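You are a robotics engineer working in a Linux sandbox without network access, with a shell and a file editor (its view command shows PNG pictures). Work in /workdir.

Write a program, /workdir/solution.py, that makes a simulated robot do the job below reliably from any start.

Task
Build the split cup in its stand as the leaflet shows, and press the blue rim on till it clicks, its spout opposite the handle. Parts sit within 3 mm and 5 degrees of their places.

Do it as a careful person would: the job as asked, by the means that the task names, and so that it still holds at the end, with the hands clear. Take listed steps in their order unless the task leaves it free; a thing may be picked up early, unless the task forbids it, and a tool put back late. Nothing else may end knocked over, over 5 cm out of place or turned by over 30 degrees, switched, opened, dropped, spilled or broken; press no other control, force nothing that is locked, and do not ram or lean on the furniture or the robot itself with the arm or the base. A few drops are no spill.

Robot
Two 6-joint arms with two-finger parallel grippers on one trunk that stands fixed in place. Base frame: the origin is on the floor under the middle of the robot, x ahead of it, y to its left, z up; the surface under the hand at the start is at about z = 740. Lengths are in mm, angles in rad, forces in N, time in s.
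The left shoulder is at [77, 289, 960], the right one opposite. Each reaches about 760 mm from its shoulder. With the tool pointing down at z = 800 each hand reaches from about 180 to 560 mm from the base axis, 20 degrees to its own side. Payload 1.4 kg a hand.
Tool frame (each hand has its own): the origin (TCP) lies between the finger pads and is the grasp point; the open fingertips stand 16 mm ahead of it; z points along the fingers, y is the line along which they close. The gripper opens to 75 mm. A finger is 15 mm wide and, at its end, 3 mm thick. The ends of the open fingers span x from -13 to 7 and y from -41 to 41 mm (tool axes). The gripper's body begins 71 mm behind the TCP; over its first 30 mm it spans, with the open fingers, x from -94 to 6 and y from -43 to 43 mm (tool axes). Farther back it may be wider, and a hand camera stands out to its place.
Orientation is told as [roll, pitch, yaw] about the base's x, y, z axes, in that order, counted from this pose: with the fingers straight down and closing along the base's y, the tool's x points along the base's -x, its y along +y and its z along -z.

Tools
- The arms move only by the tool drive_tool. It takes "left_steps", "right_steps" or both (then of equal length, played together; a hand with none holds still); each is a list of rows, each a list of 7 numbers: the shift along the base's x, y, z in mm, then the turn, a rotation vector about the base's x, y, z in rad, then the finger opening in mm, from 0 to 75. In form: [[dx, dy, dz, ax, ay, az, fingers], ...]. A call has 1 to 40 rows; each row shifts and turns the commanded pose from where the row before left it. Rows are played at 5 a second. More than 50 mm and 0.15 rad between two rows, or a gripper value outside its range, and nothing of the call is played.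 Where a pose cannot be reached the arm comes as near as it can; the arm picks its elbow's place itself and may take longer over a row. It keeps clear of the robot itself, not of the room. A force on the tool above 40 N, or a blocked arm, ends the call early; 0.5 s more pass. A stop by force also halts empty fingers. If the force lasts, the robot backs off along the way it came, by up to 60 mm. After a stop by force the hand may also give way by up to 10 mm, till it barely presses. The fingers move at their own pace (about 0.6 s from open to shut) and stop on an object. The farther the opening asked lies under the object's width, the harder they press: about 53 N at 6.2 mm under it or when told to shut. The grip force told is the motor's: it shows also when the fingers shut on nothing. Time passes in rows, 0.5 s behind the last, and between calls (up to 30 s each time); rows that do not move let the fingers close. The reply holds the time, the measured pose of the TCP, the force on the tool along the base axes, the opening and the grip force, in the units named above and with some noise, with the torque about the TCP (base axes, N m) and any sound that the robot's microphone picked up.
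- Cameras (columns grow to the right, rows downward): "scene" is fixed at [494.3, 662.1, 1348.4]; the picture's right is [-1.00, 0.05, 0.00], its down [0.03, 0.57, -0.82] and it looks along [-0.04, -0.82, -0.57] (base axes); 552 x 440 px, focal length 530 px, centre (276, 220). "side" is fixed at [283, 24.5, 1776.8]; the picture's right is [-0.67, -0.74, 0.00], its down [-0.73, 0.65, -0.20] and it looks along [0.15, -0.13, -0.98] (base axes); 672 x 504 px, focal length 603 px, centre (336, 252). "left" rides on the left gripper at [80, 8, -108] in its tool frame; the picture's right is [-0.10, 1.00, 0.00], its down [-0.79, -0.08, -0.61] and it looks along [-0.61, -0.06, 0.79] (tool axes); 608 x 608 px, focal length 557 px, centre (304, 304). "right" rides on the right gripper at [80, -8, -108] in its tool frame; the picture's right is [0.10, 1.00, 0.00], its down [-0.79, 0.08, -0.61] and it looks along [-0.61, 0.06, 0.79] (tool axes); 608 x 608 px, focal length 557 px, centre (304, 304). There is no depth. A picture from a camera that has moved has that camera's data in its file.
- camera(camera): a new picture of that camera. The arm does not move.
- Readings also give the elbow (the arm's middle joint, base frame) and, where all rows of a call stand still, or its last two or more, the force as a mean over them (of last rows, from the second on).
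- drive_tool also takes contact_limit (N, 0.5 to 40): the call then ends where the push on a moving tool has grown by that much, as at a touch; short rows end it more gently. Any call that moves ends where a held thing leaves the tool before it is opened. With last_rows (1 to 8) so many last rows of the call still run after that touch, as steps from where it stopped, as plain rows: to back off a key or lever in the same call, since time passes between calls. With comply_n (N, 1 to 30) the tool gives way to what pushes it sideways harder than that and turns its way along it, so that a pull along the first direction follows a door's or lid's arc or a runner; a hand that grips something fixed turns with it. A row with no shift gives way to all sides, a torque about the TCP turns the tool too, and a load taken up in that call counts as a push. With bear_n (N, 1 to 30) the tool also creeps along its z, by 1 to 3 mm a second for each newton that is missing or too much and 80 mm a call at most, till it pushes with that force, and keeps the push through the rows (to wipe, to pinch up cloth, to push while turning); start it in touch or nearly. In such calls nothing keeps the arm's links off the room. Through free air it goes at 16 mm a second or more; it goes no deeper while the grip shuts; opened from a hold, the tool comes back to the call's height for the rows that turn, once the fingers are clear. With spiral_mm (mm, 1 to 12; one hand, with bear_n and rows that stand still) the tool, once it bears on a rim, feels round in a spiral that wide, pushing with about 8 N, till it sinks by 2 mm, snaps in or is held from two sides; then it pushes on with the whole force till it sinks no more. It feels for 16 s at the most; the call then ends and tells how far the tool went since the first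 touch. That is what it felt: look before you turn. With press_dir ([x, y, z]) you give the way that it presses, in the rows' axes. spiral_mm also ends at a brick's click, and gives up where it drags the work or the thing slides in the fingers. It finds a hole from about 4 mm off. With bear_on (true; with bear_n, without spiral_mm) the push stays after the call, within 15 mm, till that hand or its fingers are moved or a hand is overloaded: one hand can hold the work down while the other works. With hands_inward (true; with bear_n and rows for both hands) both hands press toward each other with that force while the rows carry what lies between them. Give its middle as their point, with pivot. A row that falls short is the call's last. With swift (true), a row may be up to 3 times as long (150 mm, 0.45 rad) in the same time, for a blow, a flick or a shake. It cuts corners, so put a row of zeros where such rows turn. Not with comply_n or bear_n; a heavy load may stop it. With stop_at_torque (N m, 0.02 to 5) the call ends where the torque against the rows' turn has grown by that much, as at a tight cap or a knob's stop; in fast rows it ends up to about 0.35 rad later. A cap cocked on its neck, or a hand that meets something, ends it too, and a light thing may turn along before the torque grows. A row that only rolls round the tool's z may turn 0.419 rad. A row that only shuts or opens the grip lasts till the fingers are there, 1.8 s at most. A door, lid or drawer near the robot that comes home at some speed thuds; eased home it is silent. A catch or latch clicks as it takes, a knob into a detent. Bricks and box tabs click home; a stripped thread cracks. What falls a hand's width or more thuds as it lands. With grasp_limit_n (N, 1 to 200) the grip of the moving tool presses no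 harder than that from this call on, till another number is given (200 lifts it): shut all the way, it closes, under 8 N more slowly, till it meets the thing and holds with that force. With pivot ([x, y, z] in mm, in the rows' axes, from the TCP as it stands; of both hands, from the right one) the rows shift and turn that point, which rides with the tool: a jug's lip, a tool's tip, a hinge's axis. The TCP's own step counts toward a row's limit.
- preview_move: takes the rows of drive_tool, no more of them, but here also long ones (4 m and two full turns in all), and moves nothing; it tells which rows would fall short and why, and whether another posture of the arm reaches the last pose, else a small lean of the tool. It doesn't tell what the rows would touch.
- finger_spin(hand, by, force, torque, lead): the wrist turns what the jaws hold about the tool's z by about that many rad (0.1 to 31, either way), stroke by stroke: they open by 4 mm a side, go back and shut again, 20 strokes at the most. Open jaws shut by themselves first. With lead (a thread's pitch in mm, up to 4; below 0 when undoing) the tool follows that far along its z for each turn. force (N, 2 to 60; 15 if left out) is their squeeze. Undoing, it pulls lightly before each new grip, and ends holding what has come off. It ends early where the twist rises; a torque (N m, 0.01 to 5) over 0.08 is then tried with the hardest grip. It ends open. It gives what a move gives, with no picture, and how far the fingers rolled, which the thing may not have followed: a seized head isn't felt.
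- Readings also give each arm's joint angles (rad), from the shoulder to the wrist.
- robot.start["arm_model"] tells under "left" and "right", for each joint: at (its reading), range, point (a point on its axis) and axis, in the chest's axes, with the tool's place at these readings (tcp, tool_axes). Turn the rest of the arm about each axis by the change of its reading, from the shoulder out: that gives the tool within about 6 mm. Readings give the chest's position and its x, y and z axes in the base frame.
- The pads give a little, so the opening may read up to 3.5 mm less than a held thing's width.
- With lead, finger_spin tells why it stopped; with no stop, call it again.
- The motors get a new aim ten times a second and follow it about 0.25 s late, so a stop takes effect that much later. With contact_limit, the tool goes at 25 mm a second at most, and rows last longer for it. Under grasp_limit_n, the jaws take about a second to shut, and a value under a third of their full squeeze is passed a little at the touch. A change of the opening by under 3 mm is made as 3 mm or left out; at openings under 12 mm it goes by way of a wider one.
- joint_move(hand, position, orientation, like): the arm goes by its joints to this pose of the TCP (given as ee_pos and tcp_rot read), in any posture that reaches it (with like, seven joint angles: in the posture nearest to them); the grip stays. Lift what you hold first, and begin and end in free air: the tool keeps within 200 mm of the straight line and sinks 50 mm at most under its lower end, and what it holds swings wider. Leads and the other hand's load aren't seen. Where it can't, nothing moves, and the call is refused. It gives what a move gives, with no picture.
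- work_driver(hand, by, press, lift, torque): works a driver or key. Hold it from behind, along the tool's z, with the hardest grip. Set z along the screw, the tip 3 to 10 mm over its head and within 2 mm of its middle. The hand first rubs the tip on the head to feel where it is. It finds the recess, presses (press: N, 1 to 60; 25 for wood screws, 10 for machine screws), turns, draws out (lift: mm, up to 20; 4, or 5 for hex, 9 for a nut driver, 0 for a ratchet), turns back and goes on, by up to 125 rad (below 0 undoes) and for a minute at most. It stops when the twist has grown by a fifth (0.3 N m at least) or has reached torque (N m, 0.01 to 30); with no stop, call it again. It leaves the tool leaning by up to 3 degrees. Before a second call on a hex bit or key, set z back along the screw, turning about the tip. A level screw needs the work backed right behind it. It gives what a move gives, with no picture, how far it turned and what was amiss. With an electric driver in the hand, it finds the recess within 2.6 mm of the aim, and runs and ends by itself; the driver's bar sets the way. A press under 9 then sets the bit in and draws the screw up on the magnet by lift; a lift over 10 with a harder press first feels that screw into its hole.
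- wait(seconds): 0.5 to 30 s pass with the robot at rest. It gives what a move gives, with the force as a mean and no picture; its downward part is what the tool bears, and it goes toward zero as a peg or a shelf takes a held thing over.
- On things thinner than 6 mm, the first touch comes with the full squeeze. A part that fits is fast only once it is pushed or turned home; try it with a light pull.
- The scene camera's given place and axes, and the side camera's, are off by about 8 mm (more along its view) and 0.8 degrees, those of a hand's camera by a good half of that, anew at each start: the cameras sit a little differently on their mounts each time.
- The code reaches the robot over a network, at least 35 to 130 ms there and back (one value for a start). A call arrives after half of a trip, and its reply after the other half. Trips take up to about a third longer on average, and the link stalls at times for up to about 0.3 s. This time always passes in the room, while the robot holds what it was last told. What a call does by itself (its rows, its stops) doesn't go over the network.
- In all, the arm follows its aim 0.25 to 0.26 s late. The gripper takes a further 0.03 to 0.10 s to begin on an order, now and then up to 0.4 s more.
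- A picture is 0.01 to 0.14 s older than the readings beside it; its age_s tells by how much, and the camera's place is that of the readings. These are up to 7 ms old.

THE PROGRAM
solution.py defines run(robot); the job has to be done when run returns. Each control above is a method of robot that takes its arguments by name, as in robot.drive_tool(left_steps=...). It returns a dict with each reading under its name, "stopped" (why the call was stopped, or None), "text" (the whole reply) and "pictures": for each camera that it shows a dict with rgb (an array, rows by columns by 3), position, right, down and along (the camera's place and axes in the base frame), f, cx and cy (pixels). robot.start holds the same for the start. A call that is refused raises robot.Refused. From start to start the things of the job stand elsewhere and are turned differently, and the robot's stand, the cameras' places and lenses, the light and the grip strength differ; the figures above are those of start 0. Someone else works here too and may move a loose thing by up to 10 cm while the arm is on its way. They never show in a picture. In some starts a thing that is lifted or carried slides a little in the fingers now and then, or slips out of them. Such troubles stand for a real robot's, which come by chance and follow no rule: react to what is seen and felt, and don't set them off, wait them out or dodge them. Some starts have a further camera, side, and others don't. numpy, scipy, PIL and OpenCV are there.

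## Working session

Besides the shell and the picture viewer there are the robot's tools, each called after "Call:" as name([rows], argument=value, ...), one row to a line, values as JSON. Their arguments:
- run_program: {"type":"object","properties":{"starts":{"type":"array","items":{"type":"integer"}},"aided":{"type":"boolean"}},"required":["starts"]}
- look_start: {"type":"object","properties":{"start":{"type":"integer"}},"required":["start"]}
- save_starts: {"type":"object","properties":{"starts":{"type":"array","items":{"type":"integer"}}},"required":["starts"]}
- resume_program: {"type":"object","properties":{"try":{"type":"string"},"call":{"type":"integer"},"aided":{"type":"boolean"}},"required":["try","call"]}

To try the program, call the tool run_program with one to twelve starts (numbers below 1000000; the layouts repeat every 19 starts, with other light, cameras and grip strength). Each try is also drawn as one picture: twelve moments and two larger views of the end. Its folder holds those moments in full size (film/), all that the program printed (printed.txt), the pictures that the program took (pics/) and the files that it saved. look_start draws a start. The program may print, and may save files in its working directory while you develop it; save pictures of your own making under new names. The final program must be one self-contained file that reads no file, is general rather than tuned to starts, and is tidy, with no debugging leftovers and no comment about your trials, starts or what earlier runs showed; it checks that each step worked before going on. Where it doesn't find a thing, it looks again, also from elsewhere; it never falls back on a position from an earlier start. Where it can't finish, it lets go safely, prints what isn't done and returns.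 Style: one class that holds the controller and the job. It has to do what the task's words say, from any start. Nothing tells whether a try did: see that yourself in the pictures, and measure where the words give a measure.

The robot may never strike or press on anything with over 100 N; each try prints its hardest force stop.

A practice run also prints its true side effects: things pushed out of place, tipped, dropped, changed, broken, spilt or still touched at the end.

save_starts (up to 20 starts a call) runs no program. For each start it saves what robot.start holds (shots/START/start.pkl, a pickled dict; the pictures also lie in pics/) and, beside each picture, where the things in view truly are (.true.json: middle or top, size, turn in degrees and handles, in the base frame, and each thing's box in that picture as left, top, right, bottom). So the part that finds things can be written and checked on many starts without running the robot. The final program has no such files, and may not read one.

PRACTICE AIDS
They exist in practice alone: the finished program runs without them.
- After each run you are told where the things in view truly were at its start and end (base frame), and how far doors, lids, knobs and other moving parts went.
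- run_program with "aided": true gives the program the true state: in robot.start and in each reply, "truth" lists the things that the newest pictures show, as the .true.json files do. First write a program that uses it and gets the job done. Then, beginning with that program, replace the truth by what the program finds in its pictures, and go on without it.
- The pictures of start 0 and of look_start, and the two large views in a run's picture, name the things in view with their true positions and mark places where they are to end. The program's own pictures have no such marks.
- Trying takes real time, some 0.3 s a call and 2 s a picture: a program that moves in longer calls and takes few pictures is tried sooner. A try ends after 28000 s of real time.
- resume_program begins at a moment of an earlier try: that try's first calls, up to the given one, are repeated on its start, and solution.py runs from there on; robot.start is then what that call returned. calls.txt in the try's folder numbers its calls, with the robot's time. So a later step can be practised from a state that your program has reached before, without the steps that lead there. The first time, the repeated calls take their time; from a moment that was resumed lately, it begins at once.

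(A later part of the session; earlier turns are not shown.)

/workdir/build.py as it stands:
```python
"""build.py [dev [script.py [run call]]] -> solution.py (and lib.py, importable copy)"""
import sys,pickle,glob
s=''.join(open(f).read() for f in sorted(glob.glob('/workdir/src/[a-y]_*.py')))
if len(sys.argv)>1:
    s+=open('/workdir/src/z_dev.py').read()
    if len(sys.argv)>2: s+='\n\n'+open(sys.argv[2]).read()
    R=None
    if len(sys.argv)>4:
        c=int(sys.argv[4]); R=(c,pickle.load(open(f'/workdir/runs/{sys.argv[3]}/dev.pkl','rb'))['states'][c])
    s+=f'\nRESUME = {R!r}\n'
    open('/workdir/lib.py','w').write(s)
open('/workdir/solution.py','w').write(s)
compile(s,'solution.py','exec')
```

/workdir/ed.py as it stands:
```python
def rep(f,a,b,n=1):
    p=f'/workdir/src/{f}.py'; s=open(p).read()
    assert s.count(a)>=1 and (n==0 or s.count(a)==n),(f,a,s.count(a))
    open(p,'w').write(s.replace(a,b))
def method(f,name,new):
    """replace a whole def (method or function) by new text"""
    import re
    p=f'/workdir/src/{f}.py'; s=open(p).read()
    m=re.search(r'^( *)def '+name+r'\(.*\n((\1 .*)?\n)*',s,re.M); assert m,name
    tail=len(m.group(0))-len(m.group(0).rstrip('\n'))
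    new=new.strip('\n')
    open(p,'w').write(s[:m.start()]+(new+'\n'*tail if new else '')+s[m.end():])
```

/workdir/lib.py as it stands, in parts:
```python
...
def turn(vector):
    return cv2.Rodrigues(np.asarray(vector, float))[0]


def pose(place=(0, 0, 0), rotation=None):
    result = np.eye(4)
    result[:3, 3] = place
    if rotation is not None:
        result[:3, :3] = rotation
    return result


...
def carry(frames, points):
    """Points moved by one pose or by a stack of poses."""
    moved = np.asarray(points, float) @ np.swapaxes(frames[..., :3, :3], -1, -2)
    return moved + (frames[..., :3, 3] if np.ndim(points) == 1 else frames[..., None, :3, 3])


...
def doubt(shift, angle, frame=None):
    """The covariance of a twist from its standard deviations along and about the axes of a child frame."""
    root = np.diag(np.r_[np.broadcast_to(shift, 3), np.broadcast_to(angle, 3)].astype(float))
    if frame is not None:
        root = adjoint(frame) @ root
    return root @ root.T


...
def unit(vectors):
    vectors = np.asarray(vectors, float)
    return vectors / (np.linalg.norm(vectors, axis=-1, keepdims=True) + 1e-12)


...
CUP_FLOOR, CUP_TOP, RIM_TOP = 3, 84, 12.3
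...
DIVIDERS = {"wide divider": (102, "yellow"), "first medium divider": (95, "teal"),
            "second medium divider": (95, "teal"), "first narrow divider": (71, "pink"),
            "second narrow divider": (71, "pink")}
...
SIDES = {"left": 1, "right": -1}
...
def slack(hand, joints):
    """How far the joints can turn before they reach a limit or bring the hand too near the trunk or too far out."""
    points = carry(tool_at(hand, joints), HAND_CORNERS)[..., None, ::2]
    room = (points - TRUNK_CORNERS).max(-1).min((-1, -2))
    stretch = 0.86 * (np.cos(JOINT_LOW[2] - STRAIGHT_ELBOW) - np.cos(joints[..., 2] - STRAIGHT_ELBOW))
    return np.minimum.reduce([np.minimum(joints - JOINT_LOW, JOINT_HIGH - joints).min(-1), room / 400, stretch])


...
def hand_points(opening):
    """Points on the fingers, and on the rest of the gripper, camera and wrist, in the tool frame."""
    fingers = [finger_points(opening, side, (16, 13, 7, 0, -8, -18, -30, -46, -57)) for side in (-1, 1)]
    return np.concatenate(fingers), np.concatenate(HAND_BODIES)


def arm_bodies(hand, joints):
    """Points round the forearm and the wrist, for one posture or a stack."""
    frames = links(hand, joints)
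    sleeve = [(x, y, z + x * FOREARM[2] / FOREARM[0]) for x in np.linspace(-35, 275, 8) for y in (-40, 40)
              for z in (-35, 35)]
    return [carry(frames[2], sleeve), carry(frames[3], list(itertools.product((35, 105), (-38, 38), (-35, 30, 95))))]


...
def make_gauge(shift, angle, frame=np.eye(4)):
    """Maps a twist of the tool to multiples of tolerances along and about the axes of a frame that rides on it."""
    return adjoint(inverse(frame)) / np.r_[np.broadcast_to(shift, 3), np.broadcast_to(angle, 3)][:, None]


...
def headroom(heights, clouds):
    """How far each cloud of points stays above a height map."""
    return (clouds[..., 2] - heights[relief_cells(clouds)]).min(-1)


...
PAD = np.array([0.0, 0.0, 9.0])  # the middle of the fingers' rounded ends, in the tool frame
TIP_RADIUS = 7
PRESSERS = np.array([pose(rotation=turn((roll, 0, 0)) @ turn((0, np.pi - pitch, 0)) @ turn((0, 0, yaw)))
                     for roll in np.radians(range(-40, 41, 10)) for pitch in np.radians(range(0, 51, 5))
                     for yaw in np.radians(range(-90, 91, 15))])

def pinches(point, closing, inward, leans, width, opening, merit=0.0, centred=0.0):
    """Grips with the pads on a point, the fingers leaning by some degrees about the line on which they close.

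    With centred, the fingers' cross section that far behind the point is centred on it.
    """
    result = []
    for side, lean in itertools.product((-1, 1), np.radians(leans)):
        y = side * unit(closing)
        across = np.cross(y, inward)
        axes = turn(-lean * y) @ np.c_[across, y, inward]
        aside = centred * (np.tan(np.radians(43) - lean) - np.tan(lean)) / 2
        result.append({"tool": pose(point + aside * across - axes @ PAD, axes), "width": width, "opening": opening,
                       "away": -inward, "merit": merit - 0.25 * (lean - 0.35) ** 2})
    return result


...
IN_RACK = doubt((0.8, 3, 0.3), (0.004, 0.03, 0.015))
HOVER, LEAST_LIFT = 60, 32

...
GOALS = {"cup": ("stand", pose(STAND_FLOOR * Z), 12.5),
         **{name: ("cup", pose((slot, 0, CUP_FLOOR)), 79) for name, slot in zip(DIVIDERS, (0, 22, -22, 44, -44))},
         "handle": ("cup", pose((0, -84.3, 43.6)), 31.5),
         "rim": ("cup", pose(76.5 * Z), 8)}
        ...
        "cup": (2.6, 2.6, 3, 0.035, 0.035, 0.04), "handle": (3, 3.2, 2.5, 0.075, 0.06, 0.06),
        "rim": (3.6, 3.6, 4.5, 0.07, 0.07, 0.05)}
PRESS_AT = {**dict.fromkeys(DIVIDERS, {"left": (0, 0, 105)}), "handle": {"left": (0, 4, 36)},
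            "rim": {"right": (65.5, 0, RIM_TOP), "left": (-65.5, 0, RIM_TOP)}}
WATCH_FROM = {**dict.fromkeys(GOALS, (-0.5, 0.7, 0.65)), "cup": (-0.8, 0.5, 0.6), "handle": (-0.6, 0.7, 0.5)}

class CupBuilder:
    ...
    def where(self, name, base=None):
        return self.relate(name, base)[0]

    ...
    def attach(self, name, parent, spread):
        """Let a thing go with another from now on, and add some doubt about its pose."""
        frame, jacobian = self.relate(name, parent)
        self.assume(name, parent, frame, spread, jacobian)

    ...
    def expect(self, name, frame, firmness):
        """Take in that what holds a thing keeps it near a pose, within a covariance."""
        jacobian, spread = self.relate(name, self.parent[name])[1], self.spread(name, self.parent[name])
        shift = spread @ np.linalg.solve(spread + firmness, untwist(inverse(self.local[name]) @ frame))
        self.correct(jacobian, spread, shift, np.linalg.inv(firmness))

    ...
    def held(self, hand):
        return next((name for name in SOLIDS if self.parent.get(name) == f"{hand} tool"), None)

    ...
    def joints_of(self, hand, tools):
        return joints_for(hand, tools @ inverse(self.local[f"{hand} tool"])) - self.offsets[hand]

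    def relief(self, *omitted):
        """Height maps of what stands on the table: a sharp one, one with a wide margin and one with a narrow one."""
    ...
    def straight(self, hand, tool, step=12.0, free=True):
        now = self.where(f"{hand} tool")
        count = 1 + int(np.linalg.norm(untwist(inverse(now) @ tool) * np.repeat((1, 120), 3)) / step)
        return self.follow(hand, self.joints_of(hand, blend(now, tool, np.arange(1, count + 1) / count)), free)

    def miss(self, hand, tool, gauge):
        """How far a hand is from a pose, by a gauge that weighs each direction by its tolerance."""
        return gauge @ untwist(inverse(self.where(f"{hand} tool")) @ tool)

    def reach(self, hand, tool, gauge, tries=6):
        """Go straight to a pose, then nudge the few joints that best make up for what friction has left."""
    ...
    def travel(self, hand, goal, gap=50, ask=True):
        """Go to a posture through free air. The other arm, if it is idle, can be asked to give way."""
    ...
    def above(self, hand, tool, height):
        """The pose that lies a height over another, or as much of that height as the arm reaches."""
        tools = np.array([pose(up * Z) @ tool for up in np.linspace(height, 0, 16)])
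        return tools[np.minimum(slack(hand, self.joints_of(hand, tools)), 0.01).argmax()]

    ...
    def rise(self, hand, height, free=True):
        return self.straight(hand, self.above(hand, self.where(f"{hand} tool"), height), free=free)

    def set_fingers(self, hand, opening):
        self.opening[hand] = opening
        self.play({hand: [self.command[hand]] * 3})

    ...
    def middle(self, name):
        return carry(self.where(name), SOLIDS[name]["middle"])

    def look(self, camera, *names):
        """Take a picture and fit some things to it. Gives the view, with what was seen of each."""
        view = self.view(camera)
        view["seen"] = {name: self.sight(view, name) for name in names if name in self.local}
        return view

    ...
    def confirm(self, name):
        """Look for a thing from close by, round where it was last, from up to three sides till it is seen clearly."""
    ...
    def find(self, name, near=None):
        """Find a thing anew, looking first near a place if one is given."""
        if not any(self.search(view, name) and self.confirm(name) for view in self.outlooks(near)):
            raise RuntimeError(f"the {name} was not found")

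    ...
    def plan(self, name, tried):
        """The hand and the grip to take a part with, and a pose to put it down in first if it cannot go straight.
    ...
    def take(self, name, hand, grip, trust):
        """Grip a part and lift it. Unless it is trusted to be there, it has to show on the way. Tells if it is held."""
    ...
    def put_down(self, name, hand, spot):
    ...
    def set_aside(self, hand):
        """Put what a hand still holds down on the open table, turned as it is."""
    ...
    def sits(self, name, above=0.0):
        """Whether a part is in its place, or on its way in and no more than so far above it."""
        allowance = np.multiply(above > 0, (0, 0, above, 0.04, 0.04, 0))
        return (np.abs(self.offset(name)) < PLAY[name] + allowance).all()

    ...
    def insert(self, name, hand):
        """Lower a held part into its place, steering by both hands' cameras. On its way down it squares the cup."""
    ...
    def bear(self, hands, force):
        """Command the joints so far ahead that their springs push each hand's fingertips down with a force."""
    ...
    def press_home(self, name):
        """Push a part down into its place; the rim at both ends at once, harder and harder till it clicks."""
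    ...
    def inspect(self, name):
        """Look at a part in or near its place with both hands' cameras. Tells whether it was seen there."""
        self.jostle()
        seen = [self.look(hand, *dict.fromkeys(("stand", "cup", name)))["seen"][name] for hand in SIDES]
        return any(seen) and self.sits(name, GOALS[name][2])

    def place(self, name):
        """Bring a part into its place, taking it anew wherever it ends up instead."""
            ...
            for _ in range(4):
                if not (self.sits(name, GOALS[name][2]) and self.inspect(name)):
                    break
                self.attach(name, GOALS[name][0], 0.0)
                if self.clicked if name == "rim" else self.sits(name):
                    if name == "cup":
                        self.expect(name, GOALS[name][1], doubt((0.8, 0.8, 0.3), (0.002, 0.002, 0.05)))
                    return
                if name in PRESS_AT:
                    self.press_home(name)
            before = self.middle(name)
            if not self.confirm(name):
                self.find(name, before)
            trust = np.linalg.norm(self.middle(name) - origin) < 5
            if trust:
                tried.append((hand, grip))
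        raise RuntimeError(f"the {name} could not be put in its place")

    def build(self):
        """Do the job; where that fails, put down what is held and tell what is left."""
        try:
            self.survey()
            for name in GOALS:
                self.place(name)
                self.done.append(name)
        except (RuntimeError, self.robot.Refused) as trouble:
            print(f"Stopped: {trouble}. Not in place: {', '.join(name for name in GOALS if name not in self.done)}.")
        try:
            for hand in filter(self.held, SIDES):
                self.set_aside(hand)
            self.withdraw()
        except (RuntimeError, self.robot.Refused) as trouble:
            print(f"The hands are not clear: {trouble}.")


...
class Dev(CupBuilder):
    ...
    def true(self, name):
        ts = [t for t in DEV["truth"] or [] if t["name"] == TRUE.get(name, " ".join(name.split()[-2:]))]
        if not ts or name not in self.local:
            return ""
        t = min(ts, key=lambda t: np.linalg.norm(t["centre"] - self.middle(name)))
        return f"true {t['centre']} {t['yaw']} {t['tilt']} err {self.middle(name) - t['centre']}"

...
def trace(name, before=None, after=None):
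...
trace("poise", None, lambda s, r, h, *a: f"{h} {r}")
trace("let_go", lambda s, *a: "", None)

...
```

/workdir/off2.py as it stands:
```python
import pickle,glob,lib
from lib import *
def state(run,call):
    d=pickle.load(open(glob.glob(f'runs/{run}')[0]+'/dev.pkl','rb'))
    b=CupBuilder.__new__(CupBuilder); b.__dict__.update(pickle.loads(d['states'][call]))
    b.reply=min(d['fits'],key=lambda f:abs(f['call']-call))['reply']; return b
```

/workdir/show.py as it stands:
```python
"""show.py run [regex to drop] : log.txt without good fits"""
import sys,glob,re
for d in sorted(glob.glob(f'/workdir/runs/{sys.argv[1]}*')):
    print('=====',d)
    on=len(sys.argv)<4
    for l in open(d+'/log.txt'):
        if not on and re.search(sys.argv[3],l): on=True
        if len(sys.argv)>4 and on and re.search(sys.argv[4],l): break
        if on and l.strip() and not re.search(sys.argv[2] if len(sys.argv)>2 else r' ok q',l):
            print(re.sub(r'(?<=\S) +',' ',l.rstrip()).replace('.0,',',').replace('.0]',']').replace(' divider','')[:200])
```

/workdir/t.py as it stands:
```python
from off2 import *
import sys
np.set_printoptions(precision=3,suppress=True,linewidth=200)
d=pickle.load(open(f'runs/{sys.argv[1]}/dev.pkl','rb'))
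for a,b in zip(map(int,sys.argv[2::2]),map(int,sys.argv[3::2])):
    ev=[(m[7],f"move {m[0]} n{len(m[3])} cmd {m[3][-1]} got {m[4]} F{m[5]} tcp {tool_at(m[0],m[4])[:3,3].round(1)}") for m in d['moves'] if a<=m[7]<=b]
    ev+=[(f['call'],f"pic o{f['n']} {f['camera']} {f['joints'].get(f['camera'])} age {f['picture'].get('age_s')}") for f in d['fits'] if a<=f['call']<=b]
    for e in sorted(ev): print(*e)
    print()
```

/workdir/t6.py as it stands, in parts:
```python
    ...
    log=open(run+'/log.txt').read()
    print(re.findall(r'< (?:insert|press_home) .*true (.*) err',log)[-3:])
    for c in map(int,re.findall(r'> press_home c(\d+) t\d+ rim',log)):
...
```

View /workdir/v/m.png

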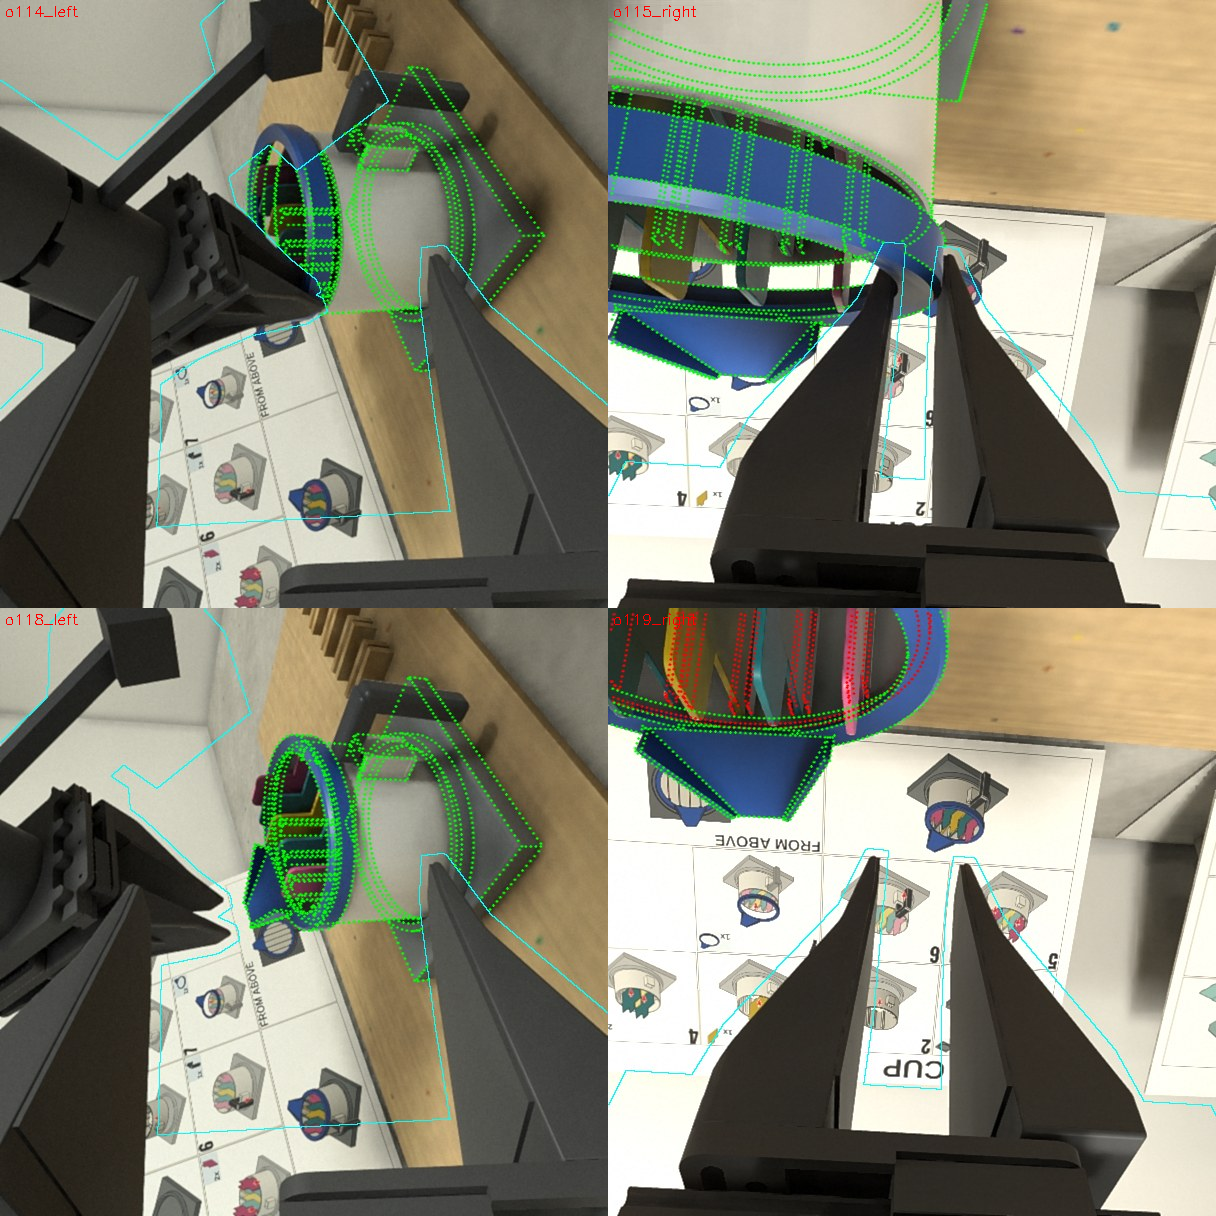

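```bash
cd /workdir && cat > e4.py <<'EOF'
from ed import *
rep('c_arm','''def pinches(''','''def pressing(place, axes):
    """Tool poses, with some axes or a stack of them, in which the lowest point of the shut fingers is at a place."""
    down = -axes[..., 2, :]
    tips = PAD + TIP_RADIUS * unit(down * (1, 0, 1)) + np.clip(20 * down * Y, -TIP_THICKNESS, TIP_THICKNESS)
    tools = np.tile(pose(), axes.shape[:-2] + (1, 1))
    tools[..., :3, :3], tools[..., :3, 3] = axes, place - np.einsum("...ij,...j->...i", axes, tips)
    return tools


def pinches(''')
rep('c_arm','TIP_RADIUS = 7\n','TIP_RADIUS, TIP_THICKNESS = 7, 2.4\n')
rep('c_arm','''np.array([pose(rotation=turn((roll, 0, 0)) @ turn((0, np.pi - pitch, 0)) @ turn((0, 0, yaw)))''','''np.array([turn(roll * X) @ turn((np.pi - pitch) * Y) @ turn(yaw * Z)''')
rep('d_see','''PRESS_AT = {**dict.fromkeys(DIVIDERS, {"left": (0, 0, 105)}), "handle": {"left": (0, 4, 36)},
            "rim": {"right": (65.5, 0, RIM_TOP), "left": (-65.5, 0, RIM_TOP)}}
''','''PRESS_AT = {"right": (67.3, 0, RIM_TOP), "left": (-67.3, 0, RIM_TOP)}
''')
rep('d_see','"rim": (3.6, 3.6, 4.5, 0.07, 0.07, 0.05)}','"rim": (3.6, 3.6, 4.5, 0.07, 0.07, 0.085)}')
method('g_do','presser','''
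    def presser(self, hand):
        """The axes in which a hand's shut fingertips can best press down on its end of the rim, or None."""
        tools = pressing(carry(self.where("rim"), PRESS_AT[hand]), PRESSERS)
        joints = self.joints_of(hand, tools)
        spare = np.minimum(slack(hand, joints), slack(hand, self.joints_of(hand, pose(30 * Z) @ tools)))
        sharp, wide, _ = self.relief("rim")
        fingers, body = hand_points(6)
        bulk = np.concatenate([carry(tools, body), *arm_bodies(hand, joints)], 1)
        aside = ((bulk[..., 1] - self.where("cup")[1, 3]) * SIDES[hand]).min(1)
        merit = -tools[:, 2, 2] - 0.3 * np.exp(-np.abs(spare) / 0.1) + 0.005 * np.minimum(aside, 40)
        usable = (spare > 0.04) & (headroom(wide, bulk) > 10) & (headroom(sharp, carry(tools, fingers)) > 0)
        return PRESSERS[usable][merit[usable].argmax()] if usable.any() else None
''')
method('g_do','poise','''
    def poise(self, hand):
        """Set a hand's shut fingertips on its end of the rim."""
        def target(up):
            return pressing(carry(self.where("rim"), PRESS_AT[hand]) + up * Z, axes)

        axes = self.presser(hand)
        self.opening[hand] = 0
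        if axes is None or not self.travel(hand, self.joints_of(hand, self.above(hand, target(0), 40)), gap=25):
            return False
        gauge = make_gauge((1.2, 1.0, 3), 0.1, pose(PAD, axes.T))
        for up in (12, 7):
            if self.look(hand, "rim")["seen"]["rim"] is False or not self.reach(hand, target(up), gauge):
                return False
        return np.linalg.norm(self.miss(hand, target(7), gauge)) < 3 and self.straight(hand, target(-1), 4, free=False)
''')
method('g_do','press_home','''
    def press_rim(self):
        """Push the rim down at both ends at once, harder and harder till it clicks or a fingertip slides off."""
        def tips():
            return np.array([carry(self.where(f"{hand} tool"), PAD) for hand in PRESS_AT])

        if all(map(self.poise, PRESS_AT)):
            first = tips()
            for force in (5, 9, 13, 17, 21):
                slid = np.linalg.norm(tips() - first, axis=1).max() > 7 + 0.3 * force
                if self.clicked or slid or not self.bear(PRESS_AT, force):
                    break
            self.bear(PRESS_AT, 0)
        for hand in PRESS_AT:
            if self.opening[hand] == 0:
                self.rise(hand, HOVER)
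                self.set_fingers(hand, 50)
        self.attach("rim", "cup", doubt((1.5, 1.5, 3), 0.03))
''')
rep('g_do','''                if name in PRESS_AT:
                    self.press_home(name)
''','''                if name == "rim":
                    self.press_rim()
''')
rep('z_dev','trace("let_go",','trace("press_rim", lambda s: "rim", lambda s, r: s.true("rim"))\ntrace("let_go",')
EOF
python e4.py && sed -i 's/press_home/press_rim/g' t6.py && python build.py dev && python t.py 022_start18 270 276 && python t.py 022_start36 288 293 && python show.py 022 ' ok q|reach c|confirm|straight|set_fing|let_go|holds True|> take|> insert|< place|insert None|take True|put_down|inspect True|survey|grip[0-9]+ .*spot None|> place.*(wide|medium|narrow)|bear|poise.*True|press_home|snap'
```

```text
270 move left n2 cmd [ 0.031  0.531  2.349  0.215 -0.343 -1.526] got [ 0.04   0.488  2.345  0.26  -0.378 -1.536] F[-2.8, -0.3, 11.5] tcp [348.  209.1 765.8]
271 pic o101 left [ 0.04   0.488  2.35   0.258 -0.378 -1.532] age 0.103
272 move left n2 cmd [ 0.021  0.538  2.325  0.213 -0.344 -1.55 ] got [ 0.038  0.498  2.333  0.267 -0.385 -1.538] F[-3.5, 1.6, 11.4] tcp [349.6 207.6 765.5]
274 move left n2 cmd [ 0.022  0.543  2.332  0.227 -0.346 -1.538] got [ 0.038  0.498  2.331  0.269 -0.387 -1.538] F[-4.6, 2.9, 10.3] tcp [350.  207.3 766. ]
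275 move left n4 cmd [ 0.038  0.505  2.334  0.269 -0.366 -1.538] got [ 0.038  0.497  2.331  0.274 -0.388 -1.536] F[-0.4, -0.9, 1.3] tcp [349.  207.2 766.3]
276 move left n3 cmd [ 0.038  0.505  2.334  0.269 -0.366 -1.538] got [ 0.038  0.497  2.331  0.272 -0.388 -1.536] F[0.1, 0.1, 2.8] tcp [349.5 207.2 766.3]

288 move left n2 cmd [-0.138  0.692  1.797  0.452 -0.248  0.94 ] got [-0.134  0.673  1.795  0.499 -0.233  0.927] F[-1.9, 0.9, 5.5] tcp [456.5 242.6 767.6]
289 pic o106 left [-0.134  0.67   1.802  0.494 -0.233  0.93 ] age 0.095
290 move left n2 cmd [-0.138  0.689  1.797  0.446 -0.248  0.952] got [-0.134  0.673  1.795  0.499 -0.233  0.929] F[-0.4, 0.4, 5.0] tcp [456.6 242.6 767.6]
292 move left n2 cmd [-0.136  0.674  1.794  0.455 -0.234  0.952] got [-0.134  0.673  1.795  0.473 -0.233  0.939] F[0.6, 0.3, 1.1] tcp [463.3 242.  768.1]
293 move left n2 cmd [-0.136  0.674  1.794  0.494 -0.234  0.931] got [-0.134  0.673  1.795  0.478 -0.233  0.937] F[2.6, -0.1, -0.7] tcp [462.  242.1 768. ]

===== /workdir/runs/022_start11
 > place c23 t72 cup
   o27 right wide BAD q0.35 e3 s4 [-1.3 1.1 0.4 0.8 -6.6 -2.1]
 > place c254 t354 handle
  < plan left grip13 dir [ -2. 35. -94.] spot [[0, -1, 0, 385.2], [0, 0, 1, 243.5], [-1, 0, 0, 747]]
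 > place c324 t456 rim
  < plan right grip52 dir [ 4. 16. -99.] spot [[-0.9, 0.5, 0, 306.5], [-0.5, -0.9, 0, -63.1], [0, 0, 1, 738.2]]
===== /workdir/runs/022_start18
 > place c23 t73 cup
 > place c231 t328 handle
  < plan left grip13 dir [ 29. 18. -94.] spot [[0, -1, 0, 320.9], [0, 0, 1, 205.4], [-1, 0, 0, 747]]
   < relax RELAX left c273
 > place c309 t435 rim
===== /workdir/runs/022_start21
  o2 side second medium BAD q0.37 e3 s0 [-0.4 -0.2 0.1 -0.2 -4.6 -1.3]
  o4 left second narrow BAD q0.23 e-4 s0 [-0.1 0.3 -0.1 0.1 0. -0.6]
 > place c23 t74 cup
   < watch FAILED ('right', array([500.4, 11.3, 778.8]), array([-0.8, -0.5, 0.6]), 240)
 > place c227 t312 handle
 > place c268 t365 rim
  o119 right cup BAD q0.40 e5 s2 [ 2.1 -1.3 -0.4 0.3 -5.6 4.8]
===== /workdir/runs/022_start25
  o4 left second narrow BAD q0.25 e-3 s0 [ 0. 0.4 -0.1 0. -0.2 -0. ]
 > place c23 t75 cup
 > place c244 t346 handle
 > place c306 t422 rim
  < plan right grip191 dir [ 46. -33. -83.] spot [[-0.9, -0.5, 0, 324.4], [0.5, -0.9, 0, -130.9], [0, 0, 1, 736.7]]
===== /workdir/runs/022_start27
  o4 left second narrow BAD q0.22 e-6 s0 [0.3 0.5 0.1 0.1 0. 1.3]
  > find c23 t74 wide
  < find None [ 474.4 -206.6 795.6] true [470, -205, 801] -90.0 0 err [ 4.4 -1.6 -5.4]
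 > place c31 t90 cup
 > place c262 t396 handle
  < plan left grip138 dir [ 3. -34. -94.] spot [[-0, 1, 0, 336.7], [-0, -0, 1, -97.5], [1, 0, 0, 744.7]]
 > place c336 t500 rim
  < plan right grip61 dir [ 53. -18. -83.] spot [[-1, -0, 0, 276.4], [0, -1, 0, -83.2], [0, 0, 1, 736]]
   o135 right stand BAD q0.28 e-1 s0 [ 0.3 -1.2 -1.3 -2. -1.4 0.7]
===== /workdir/runs/022_start31
 > place c23 t74 cup
  < plan left grip180 dir [ 71. -2. -71.] spot [[0.5, 0.9, 0, 349.6], [-0.9, 0.5, 0, 155.8], [0, 0, 1, 739.3]]
 > place c265 t372 handle
  < plan left grip13 dir [ 33. 4. -94.] spot [[0, -0.9, 0.5, 388], [0, 0.5, 0.9, 66.5], [-1, 0, 0, 745.8]]
 > place c346 t478 rim
  < plan right grip164 dir [ 31. -38. -87.] spot [[-0.5, -0.9, 0, 337.3], [0.9, -0.5, 0, -5.9], [0, 0, 1, 737.5]]
===== /workdir/runs/022_start32
 > place c23 t75 cup
  < plan left grip180 dir [ 70. -13. -70.] spot [[0.5, 0.9, 0, 334.4], [-0.9, 0.5, 0, 157.8], [0, 0, 1, 738.7]]
 > place c239 t360 handle
  < plan left grip4 dir [ 1. 1. -100.] spot [[0, -0.5, 0.9, 377], [0, 0.9, 0.5, 155.8], [-1, 0, 0, 745.5]]
 > place c329 t471 rim
  < plan right grip217 dir [ 51. -24. -83.] spot [[0, -1, 0, 336.2], [1, 0, 0, -324.6], [0, 0, 1, 738.3]]
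===== /workdir/runs/022_start36
 > place c23 t75 cup
  < plan left grip9 dir [ 11. -57. -82.] spot [[0.9, 0.5, 0, 331.8], [-0.5, 0.9, 0, 167.5], [0, 0, 1, 739.2]]
   o13 left cup BAD q0.12 e-70 s0 [ 0.8 -0.2 0.4 -2.8 0.5 -3.6]
  < take False [615.8 146.2 792.9] true [582, 77, 791] -169.0 0 err [33.8 69.2 1.9]
   o14 left stand BAD q0.30 e-5 s1 [ 0.1 -0.8 0.1 2.2 1.1 -7.1]
  < inspect False off [-1.4 1.2 0.2 24.4 32.2 40.3] true [555, -84, 823] -90.0 0 err [-0.3 12.5 -1.8]
 > place c275 t414 handle
  < plan left grip1 dir [ 11. -23. -97.] spot [[0, 0.5, 0.9, 375.9], [-0, 0.9, -0.5, 162], [-1, 0, 0, 745.4]]
   < relax RELAX left c291
 > place c357 t518 rim
  < inspect False off [ 0.5 -0.4 1.8 4.5 -8.7 50.6] true [570, -84, 860] -87.0 0 err [-2.8 10. -3.2]
  < plan right grip206 dir [ 37. 60. -71.] spot [[1, 0, 0, 317.1], [0, 1, 0, 66.7], [0, 0, 1, 736.6]]
  < take False [568.1 -74.1 854.3] true [570, -83, 860] -87.0 0 err [-1.9 8.9 -5.7]
```

```bash
cd /workdir && grep -n -B14 -A24 'inspect False off \[-1.4' runs/022_start36/log.txt | sed 's/  */ /g' | cut -c1-170
```

```text
139- o36 right wide divider ok q0.83 e39 s0 [-0. 0.1 -0.1 -0.1 -0.5 1.2]
140- < holds True w1.6 off [-0.4 0.5 63.9 -1.1 0.7 -2.8] true [555.0, -83.0, 887.0] -91.0 0 err [-1.3 9.6 -2.2]
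141- < straight c87 [-0.2 -0.5 0.4] F[0.3, 1.8, 2.4]
142- < straight c88 [ 0.1 -0.7 -1.3] F[-0.7, 0.1, 2.5]
143- < straight c89 [-1. -0.3 -3.6] F[-0.1, 1.2, 3.8]
144- > let_go c89 t181 
145- < set_fingers right 13 -> 13.6 0.1
146- < straight c92 [-0.8 -0.2 1.4] F[1.1, -0.1, -4.3]
147- < insert None [554.9 -73.1 824.5] true [555.0, -84.0, 823.0] -90.0 0 err [-0.1 10.9 1.5]
148- o37 left stand ok q0.69 e91 s1 [-0. 0.2 -0. 2.8 -6. 2. ]
149- o37 left cup ok q0.66 e106 s2 [-1.1 -0.6 0.8 -2.9 1.6 18.7]
150- o37 left wide divider ok q0.65 e16 s1 [ -0.3 -0.6 -3.6 -1.5 2.6 -23.6]
151- o38 right cup ok q0.70 e107 s3 [-0.6 -0.9 2.1 8.1 2.6 3.4]
152- o38 right wide divider ok q0.67 e18 s5 [-1.7 0.5 0.3 16.7 28.5 48.3]
153: < inspect False off [-1.4 1.2 0.2 24.4 32.2 40.3] true [555.0, -84.0, 823.0] -90.0 0 err [-0.3 12.5 -1.8]
154- > confirm c95 t186 wide divider
155- o39 right stand ok q0.68 e115 s1 [ 0.3 -1. 1.2 2.3 -0.1 -2.6]
156- o39 right cup ok q0.70 e186 s1 [ 0.6 -1. 1.6 -2.1 1.6 4.8]
157- o39 right rim ok q0.78 e30 s2 [ 2.1 0.2 1. -9.6 0.1 -2.3]
158- o39 right board ok q0.82 e18 s0 [-0. 0. -0.2 -1.5 0.3 0.4]
159- o39 right wide divider ok q0.52 e10 s1 [ 1.4 -0.5 0.1 -21.7 -24.5 -32.7]
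160- < confirm True [554.3 -73. 820.9] true [555.0, -84.0, 823.0] -90.0 0 err [-0.7 11. -2.1]
161- < plan right grip9 dir [ 71. 2. -71.] spot None
162- > take c98 t195 wide divider
163- o40 right wide divider ok q0.74 e23 s7 [ -0.2 -2.3 -0.2 -59.4 5.6 46.9]
164- < reach c102 [ 0. -0.3 -0.3 0. 0.1 0. ]
165- o41 right wide divider ok q0.49 e13 s6 [ -0.5 0. 2.4 4.8 5.8 -17.7]
166- < reach c104 [-0.3 0.5 0. -0.1 -0. -0.1]
167- o42 right wide divider ok q0.59 e20 s3 [ 0.4 0.7 -0.7 4. -2.1 -11.6]
168- < reach c105 [-0. 0.1 0.5 0.1 -0.1 0. ]
169- < set_fingers right 0 -> 1.6 60.4
170- < straight c107 [-2.3 0.1 -0.2] F[-0.1, -0.2, -4.0]
171- o43 right wide divider ok q0.80 e38 s1 [-0. 1.7 -1.6 16.1 1.1 -1. ]
172- < holds True w1.2 off [ -0. 2.8 122. -28.8 16.2 17.9] true [558.0, -84.0, 944.0] -89.0 2 err [-0.6 9.2 -1.3]
173- < take True [557.4 -74.8 942.7] true [558.0, -84.0, 944.0] -89.0 2 err [-0.6 9.2 -1.3]
174- > insert c109 t210 wide divider
175- o44 left stand ok q0.70 e93 s2 [ 2.2 -1.6 1.3 2.2 -10. -1.9]
176- o44 left cup ok q0.63 e111 s4 [-0.8 0.9 0.2 -4.4 4.3 20.8]
177- o45 right cup ok q0.78 e27 s2 [-0.3 2.2 1.1 3.9 1.8 -2.1]
```

```bash
cd /workdir && grep -h -E "held thing left|thud|take False" -r runs/0*/log.txt --include=log.txt -H | sed 's/  */ /g; s/runs\///; s/\/log.txt//' | cut -c1-170 | tail -50
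```

```text
010_start5: < take False [ 467.7 -305. 801.8] true [470.0, -305.0, 801.0] -90.0 0 err [-2.3 -0. 0.8]
010_start5: < take False [465.9 335.5 753.3] true [458.0, 260.0, 757.0] -48.0 90 err [ 7.9 75.5 -3.7]
014_start0: < take False [520.1 147.7 790. ] true [464.0, 173.0, 791.0] 0.0 0 err [ 56.1 -25.3 -1. ]
014_start3: !! 54 stopped in row 4 (right hand): the held thing left the tool; the commanded pose is now the measured one ['stopped in row 4 (right hand): the held thing 
014_start3: < take False [279.2 17.7 829.1] true [282.0, 29.0, 782.0] 16.0 0 err [ -2.8 -11.3 47.1]
014_start3: < take False [330.8 25.6 761.9] true [334.0, 27.0, 763.0] -29.0 90 err [-3.2 -1.4 -1.1]
014_start3: < take False [331.8 23.9 761.6] true [330.0, 15.0, 763.0] -29.0 90 err [ 1.8 8.9 -1.4]
014_start6: < take False [ 313.4 -141.1 751.8] true [321.0, -144.0, 756.0] -91.0 0 err [-7.6 2.9 -4.2]
014_start6: < take False [ 312.4 -138.9 751.7] true [321.0, -144.0, 756.0] -91.0 0 err [-8.6 5.1 -4.3]
014_start6: < take False [ 313.3 -139.6 751.7] true [321.0, -144.0, 756.0] -91.0 0 err [-7.7 4.4 -4.3]
014_start6: < take False [ 313.3 -140.3 751.5] true [321.0, -144.0, 756.0] -91.0 0 err [-7.7 3.7 -4.5]
014_start6: < take False [ 313.1 -140.2 751.5] true [321.0, -144.0, 756.0] -91.0 0 err [-7.9 3.8 -4.5]
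014_start6: < take False [ 313.2 -140.4 751.4] true [321.0, -144.0, 756.0] -91.0 0 err [-7.8 3.6 -4.6]
014_start6: < take False [ 313.1 -140.4 751.3] true [321.0, -144.0, 756.0] -91.0 0 err [-7.9 3.6 -4.7]
014_start6: < take False [ 313.3 -140.6 751.3] true [321.0, -144.0, 756.0] -91.0 0 err [-7.7 3.4 -4.7]
014_start6: < take False [ 313.1 -140.4 751.2] true [321.0, -144.0, 756.0] -91.0 0 err [-7.9 3.6 -4.8]
014_start6: < take False [ 313.3 -140.1 751.2] true [321.0, -144.0, 756.0] -91.0 0 err [-7.7 3.9 -4.8]
014_start6: < take False [ 313. -140.3 751.1] true [321.0, -144.0, 756.0] -91.0 0 err [-8. 3.7 -4.9]
017_start3: < take False [285.1 102.6 782.8] true [277.0, 174.0, 782.0] 1.0 0 err [ 8.1 -71.4 0.8]
018_start13: < take False [636.9 99.7 789.4] true [688.0, 65.0, 791.0] -9.0 0 err [-51.1 34.7 -1.6]
018_start14: < take False [598.5 111.6 789.3] true [582.0, 119.0, 791.0] -179.0 0 err [16.5 -7.4 -1.7]
019_start11: < take False [385.4 242.6 741.8] true [311.0, 233.0, 748.0] -178.0 90 err [74.4 9.6 -6.2]
019_start11: < take False [ 286.6 -166. 752.8] true [308.0, -158.0, 756.0] -2.0 0 err [-21.4 -8. -3.2]
019_start11: < take False [ 290.1 -166.2 753.4] true [309.0, -154.0, 756.0] 0.0 0 err [-18.9 -12.2 -2.6]
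022_start36: < take False [615.8 146.2 792.9] true [582.0, 77.0, 791.0] -169.0 0 err [33.8 69.2 1.9]
022_start36: < take False [568.1 -74.1 854.3] true [570.0, -83.0, 860.0] -87.0 0 err [-1.9 8.9 -5.7]
```

```bash
cd /workdir && cat > e5.py <<'EOF'
from ed import *
method('g_do','place','''
    def seated(self, name):
        """Whether a part sits in its place. The rim does once it has clicked, and is pressed for that."""
        for _ in range(5):
            if not (self.sits(name, GOALS[name][2]) and self.inspect(name)):
                break
            self.attach(name, GOALS[name][0], 0.0)
            if self.clicked if name == "rim" else self.sits(name):
                return True
            if name == "rim":
                self.press_rim()
        return False

    def place(self, name):
        """Bring a part into its place, taking it anew wherever it ends up instead."""
        trust, tried = False, []
        for _ in range(12):
            hand, grip, spot = self.plan(name, tried)
            origin, self.clicked = self.middle(name), False
            if self.take(name, hand, grip, trust):
                if spot is None:
                    self.insert(name, hand)
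                else:
                    self.put_down(name, hand, spot)
            if self.held(hand):
                self.set_aside(hand)
            if self.seated(name):
                return
            before = self.middle(name)
            if not self.confirm(name):
                self.find(name, before)
            if self.seated(name):
                return
            trust = np.linalg.norm(self.middle(name) - origin) < 5
            if trust:
                tried.append((hand, grip))
        raise RuntimeError(f"the {name} could not be put in its place")
''')
rep('g_do','''                self.done.append(name)
''','''                self.done.append(name)
                if name == "cup":
                    self.expect(name, GOALS[name][1], IN_STAND)
''')
rep('d_see','HOVER, LEAST_LIFT','IN_STAND = doubt((0.8, 0.8, 0.3), (0.002, 0.002, 0.05))\nHOVER, LEAST_LIFT')
EOF
python e5.py && python build.py dev && cp -r src bak/src023 && df -h /workdir | tail -1 && du -sh runs
```

```text
/dev/vda        252G  5.5G   76G   7% /
3.9G	runs
```

Call:
run_program(starts=[32,101,102,103,104,105,106,107], aided=true)

```text
start 32: the program ran to its end; ended at 632 s after 444 calls; force stops 0; side effects: none; picture: runs/023_start32/film.png
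truly, at the start (base frame, mm): split cup middle [643.0, 100.0, 791.0], turned -11.0 degrees; wide divider middle [520.0, -355.0, 801.0], turned -90.0 degrees; medium divider middle [520.0, -235.0, 801.0], turned -90.0 degrees; medium divider middle [520.0, -395.0, 801.0], turned -90.0 degrees; narrow divider middle [520.0, -317.0, 801.0], turned -90.0 degrees; narrow divider middle [520.0, -277.0, 801.0], turned -90.0 degrees; cup handle middle [565.0, 318.0, 757.0], turned -79.0 degrees; spout rim middle [680.0, -291.0, 765.0], turned 0.0 degrees; cup stand middle [555.0, -85.0, 763.0], turned -90.0 degrees; split cup board middle [605.0, -85.0, 777.0], turned -90.0 degrees
truly, at the end (base frame, mm): split cup middle [548.0, -86.0, 809.0], turned -90.0 degrees; wide divider middle [556.0, -86.0, 823.0], turned -90.0 degrees; medium divider middle [555.0, -64.0, 823.0], turned -90.0 degrees; medium divider middle [555.0, -108.0, 823.0], turned -90.0 degrees; narrow divider middle [556.0, -43.0, 823.0], turned -90.0 degrees; narrow divider middle [555.0, -130.0, 823.0], turned -90.0 degrees; cup handle middle [471.0, -87.0, 812.0], turned -90.0 degrees; spout rim middle [569.0, -86.0, 860.0], turned -90.0 degrees
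done ['cup', 'wide divider', 'first medium divider', 'second medium divider', 'first narrow divider', 'second narrow divider', 'handle', 'rim'] calls 444 pics 152 cpu 87 t 631.9

start 101: the program ran to its end; ended at 574 s after 416 calls; force stops 0; side effects: none; picture: runs/023_start101/film.png
truly, at the start (base frame, mm): split cup middle [575.0, 198.0, 791.0], turned 0.0 degrees; wide divider middle [520.0, -255.0, 801.0], turned -90.0 degrees; medium divider middle [520.0, -135.0, 801.0], turned -90.0 degrees; medium divider middle [520.0, -295.0, 801.0], turned -90.0 degrees; narrow divider middle [520.0, -216.0, 801.0], turned -90.0 degrees; narrow divider middle [520.0, -176.0, 801.0], turned -90.0 degrees; cup handle middle [484.0, 331.0, 757.0], turned -25.0 degrees; spout rim middle [680.0, -191.0, 765.0], turned 0.0 degrees; cup stand middle [555.0, 15.0, 763.0], turned -90.0 degrees; split cup board middle [605.0, 15.0, 777.0], turned -90.0 degrees
truly, at the end (base frame, mm): split cup middle [548.0, 16.0, 809.0], turned -90.0 degrees; wide divider middle [556.0, 16.0, 823.0], turned -90.0 degrees; medium divider middle [556.0, -6.0, 823.0], turned -90.0 degrees; medium divider middle [556.0, 38.0, 823.0], turned -90.0 degrees; narrow divider middle [556.0, 60.0, 823.0], turned -90.0 degrees; narrow divider middle [557.0, -28.0, 823.0], turned -90.0 degrees; cup handle middle [471.0, 15.0, 812.0], turned -90.0 degrees; spout rim middle [569.0, 16.0, 860.0], turned -89.0 degrees
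done ['cup', 'wide divider', 'first medium divider', 'second medium divider', 'first narrow divider', 'second narrow divider', 'handle', 'rim'] calls 416 pics 136 cpu 77 t 574.3

start 102: the program ran to its end; ended at 540 s after 377 calls; force stops 0; side effects: none; picture: runs/023_start102/film.png
truly, at the start (base frame, mm): split cup middle [520.0, 172.0, 791.0], turned -15.0 degrees; wide divider middle [470.0, -305.0, 801.0], turned -90.0 degrees; medium divider middle [470.0, -185.0, 801.0], turned -90.0 degrees; medium divider middle [470.0, -345.0, 801.0], turned -90.0 degrees; narrow divider middle [470.0, -267.0, 801.0], turned -90.0 degrees; narrow divider middle [470.0, -227.0, 801.0], turned -90.0 degrees; cup handle middle [405.0, 204.0, 757.0], turned 33.0 degrees; spout rim middle [619.0, -260.0, 765.0], turned -167.0 degrees; cup stand middle [505.0, -35.0, 763.0], turned -90.0 degrees; split cup board middle [555.0, -35.0, 777.0], turned -90.0 degrees
truly, at the end (base frame, mm): split cup middle [497.0, -36.0, 809.0], turned -90.0 degrees; wide divider middle [505.0, -36.0, 823.0], turned -90.0 degrees; medium divider middle [504.0, -58.0, 823.0], turned -90.0 degrees; medium divider middle [505.0, -14.0, 823.0], turned -90.0 degrees; narrow divider middle [506.0, 8.0, 823.0], turned -90.0 degrees; narrow divider middle [505.0, -81.0, 823.0], turned -90.0 degrees; cup handle middle [421.0, -37.0, 812.0], turned -90.0 degrees; spout rim middle [518.0, -36.0, 860.0], turned -88.0 degrees
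done ['cup', 'wide divider', 'first medium divider', 'second medium divider', 'first narrow divider', 'second narrow divider', 'handle', 'rim'] calls 377 pics 136 cpu 79 t 540.3

start 103: the program ran to its end; ended at 573 s after 394 calls; force stops 0; side effects: none; picture: runs/023_start103/film.png
truly, at the start (base frame, mm): split cup middle [603.0, 245.0, 791.0], turned -76.0 degrees; wide divider middle [470.0, -205.0, 801.0], turned -90.0 degrees; medium divider middle [470.0, -85.0, 801.0], turned -90.0 degrees; medium divider middle [470.0, -245.0, 801.0], turned -90.0 degrees; narrow divider middle [470.0, -166.0, 801.0], turned -90.0 degrees; narrow divider middle [470.0, -126.0, 801.0], turned -90.0 degrees; cup handle middle [362.0, 182.0, 748.0], turned -155.0 degrees; spout rim middle [628.0, -121.0, 765.0], turned 87.0 degrees; cup stand middle [505.0, 65.0, 763.0], turned -90.0 degrees; split cup board middle [555.0, 65.0, 777.0], turned -90.0 degrees
truly, at the end (base frame, mm): split cup middle [497.0, 65.0, 809.0], turned -90.0 degrees; wide divider middle [505.0, 66.0, 823.0], turned -90.0 degrees; medium divider middle [504.0, 43.0, 823.0], turned -90.0 degrees; medium divider middle [505.0, 87.0, 823.0], turned -90.0 degrees; narrow divider middle [506.0, 110.0, 823.0], turned -90.0 degrees; narrow divider middle [504.0, 22.0, 823.0], turned -90.0 degrees; cup handle middle [421.0, 65.0, 812.0], turned -90.0 degrees; spout rim middle [518.0, 66.0, 860.0], turned -89.0 degrees
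done ['cup', 'wide divider', 'first medium divider', 'second medium divider', 'first narrow divider', 'second narrow divider', 'handle', 'rim'] calls 394 pics 132 cpu 75 t 572.7

start 104: the program ran to its end; ended at 514 s after 351 calls; force stops 0; side effects: none; picture: runs/023_start104/film.png
truly, at the start (base frame, mm): split cup middle [557.0, 193.0, 791.0], turned -160.0 degrees; wide divider middle [470.0, -305.0, 801.0], turned -90.0 degrees; medium divider middle [470.0, -185.0, 801.0], turned -90.0 degrees; medium divider middle [470.0, -345.0, 801.0], turned -90.0 degrees; narrow divider middle [470.0, -267.0, 801.0], turned -90.0 degrees; narrow divider middle [470.0, -227.0, 801.0], turned -90.0 degrees; cup handle middle [415.0, 246.0, 757.0], turned 57.0 degrees; spout rim middle [630.0, -241.0, 765.0], turned 0.0 degrees; cup stand middle [505.0, -35.0, 763.0], turned -90.0 degrees; split cup board middle [555.0, -35.0, 777.0], turned -90.0 degrees
truly, at the end (base frame, mm): split cup middle [499.0, -36.0, 809.0], turned -90.0 degrees; wide divider middle [506.0, -35.0, 823.0], turned -90.0 degrees; medium divider middle [507.0, -13.0, 823.0], turned -90.0 degrees; medium divider middle [507.0, -57.0, 823.0], turned -90.0 degrees; narrow divider middle [507.0, 9.0, 823.0], turned -90.0 degrees; narrow divider middle [506.0, -80.0, 823.0], turned -90.0 degrees; cup handle middle [422.0, -35.0, 812.0], turned -90.0 degrees; spout rim middle [520.0, -35.0, 860.0], turned -88.0 degrees
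done ['cup', 'wide divider', 'first medium divider', 'second medium divider', 'first narrow divider', 'second narrow divider', 'handle', 'rim'] calls 351 pics 132 cpu 69 t 514.4

start 105: the program ran to its end; ended at 583 s after 400 calls; force stops 0; side effects: none; picture: runs/023_start105/film.png
truly, at the start (base frame, mm): split cup middle [555.0, 196.0, 791.0], turned -21.0 degrees; wide divider middle [470.0, -255.0, 801.0], turned -90.0 degrees; medium divider middle [470.0, -135.0, 801.0], turned -90.0 degrees; medium divider middle [470.0, -295.0, 801.0], turned -90.0 degrees; narrow divider middle [470.0, -217.0, 801.0], turned -90.0 degrees; narrow divider middle [470.0, -177.0, 801.0], turned -90.0 degrees; cup handle middle [459.0, 462.0, 748.0], turned 64.0 degrees; spout rim middle [630.0, -191.0, 765.0], turned 0.0 degrees; cup stand middle [505.0, 15.0, 763.0], turned -90.0 degrees; split cup board middle [555.0, 15.0, 777.0], turned -90.0 degrees
truly, at the end (base frame, mm): split cup middle [498.0, 14.0, 809.0], turned -89.0 degrees; wide divider middle [504.0, 13.0, 823.0], turned -89.0 degrees; medium divider middle [505.0, 35.0, 823.0], turned -89.0 degrees; medium divider middle [505.0, -9.0, 823.0], turned -89.0 degrees; narrow divider middle [505.0, 58.0, 823.0], turned -89.0 degrees; narrow divider middle [505.0, -31.0, 823.0], turned -89.0 degrees; cup handle middle [421.0, 12.0, 812.0], turned -89.0 degrees; spout rim middle [518.0, 14.0, 860.0], turned -88.0 degrees
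done ['cup', 'wide divider', 'first medium divider', 'second medium divider', 'first narrow divider', 'second narrow divider', 'handle', 'rim'] calls 400 pics 141 cpu 79 t 583.3

start 106: the program ran to its end; ended at 698 s after 502 calls; force stops 0; side effects: none; picture: runs/023_start106/film.png
truly, at the start (base frame, mm): split cup middle [581.0, 228.0, 791.0], turned -19.0 degrees; wide divider middle [520.0, -255.0, 801.0], turned -90.0 degrees; medium divider middle [520.0, -135.0, 801.0], turned -90.0 degrees; medium divider middle [520.0, -295.0, 801.0], turned -90.0 degrees; narrow divider middle [520.0, -217.0, 801.0], turned -90.0 degrees; narrow divider middle [520.0, -177.0, 801.0], turned -90.0 degrees; cup handle middle [513.0, 427.0, 757.0], turned -57.0 degrees; spout rim middle [680.0, -191.0, 765.0], turned 0.0 degrees; cup stand middle [555.0, 15.0, 763.0], turned -90.0 degrees; split cup board middle [605.0, 15.0, 777.0], turned -90.0 degrees
truly, at the end (base frame, mm): split cup middle [548.0, 14.0, 809.0], turned -89.0 degrees; wide divider middle [554.0, 14.0, 823.0], turned -89.0 degrees; medium divider middle [554.0, 36.0, 823.0], turned -89.0 degrees; medium divider middle [555.0, -8.0, 823.0], turned -89.0 degrees; narrow divider middle [556.0, 58.0, 823.0], turned -89.0 degrees; narrow divider middle [555.0, -30.0, 823.0], turned -89.0 degrees; cup handle middle [471.0, 13.0, 812.0], turned -89.0 degrees; spout rim middle [569.0, 14.0, 860.0], turned -89.0 degrees
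done ['cup', 'wide divider', 'first medium divider', 'second medium divider', 'first narrow divider', 'second narrow divider', 'handle', 'rim'] calls 502 pics 166 cpu 98 t 697.9

start 107: the program ran to its end; ended at 620 s after 412 calls; force stops 0; side effects: none; picture: runs/023_start107/film.png
truly, at the start (base frame, mm): split cup middle [645.0, 121.0, 791.0], turned -1.0 degrees; wide divider middle [520.0, -355.0, 801.0], turned -90.0 degrees; medium divider middle [520.0, -235.0, 801.0], turned -90.0 degrees; medium divider middle [520.0, -395.0, 801.0], turned -90.0 degrees; narrow divider middle [520.0, -317.0, 801.0], turned -90.0 degrees; narrow divider middle [520.0, -277.0, 801.0], turned -90.0 degrees; cup handle middle [482.0, 212.0, 757.0], turned -76.0 degrees; spout rim middle [680.0, -291.0, 765.0], turned 0.0 degrees; cup stand middle [555.0, -85.0, 763.0], turned -90.0 degrees; split cup board middle [605.0, -85.0, 777.0], turned -90.0 degrees
truly, at the end (base frame, mm): split cup middle [547.0, -86.0, 809.0], turned -90.0 degrees; wide divider middle [555.0, -86.0, 823.0], turned -90.0 degrees; medium divider middle [555.0, -64.0, 823.0], turned -90.0 degrees; medium divider middle [554.0, -108.0, 823.0], turned -90.0 degrees; narrow divider middle [556.0, -129.0, 823.0], turned -90.0 degrees; narrow divider middle [556.0, -42.0, 823.0], turned -90.0 degrees; cup handle middle [471.0, -87.0, 812.0], turned -90.0 degrees; spout rim middle [568.0, -86.0, 860.0], turned -88.0 degrees
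done ['cup', 'wide divider', 'first medium divider', 'second medium divider', 'first narrow divider', 'second narrow divider', 'handle', 'rim'] calls 412 pics 138 cpu 79 t 620.4
```

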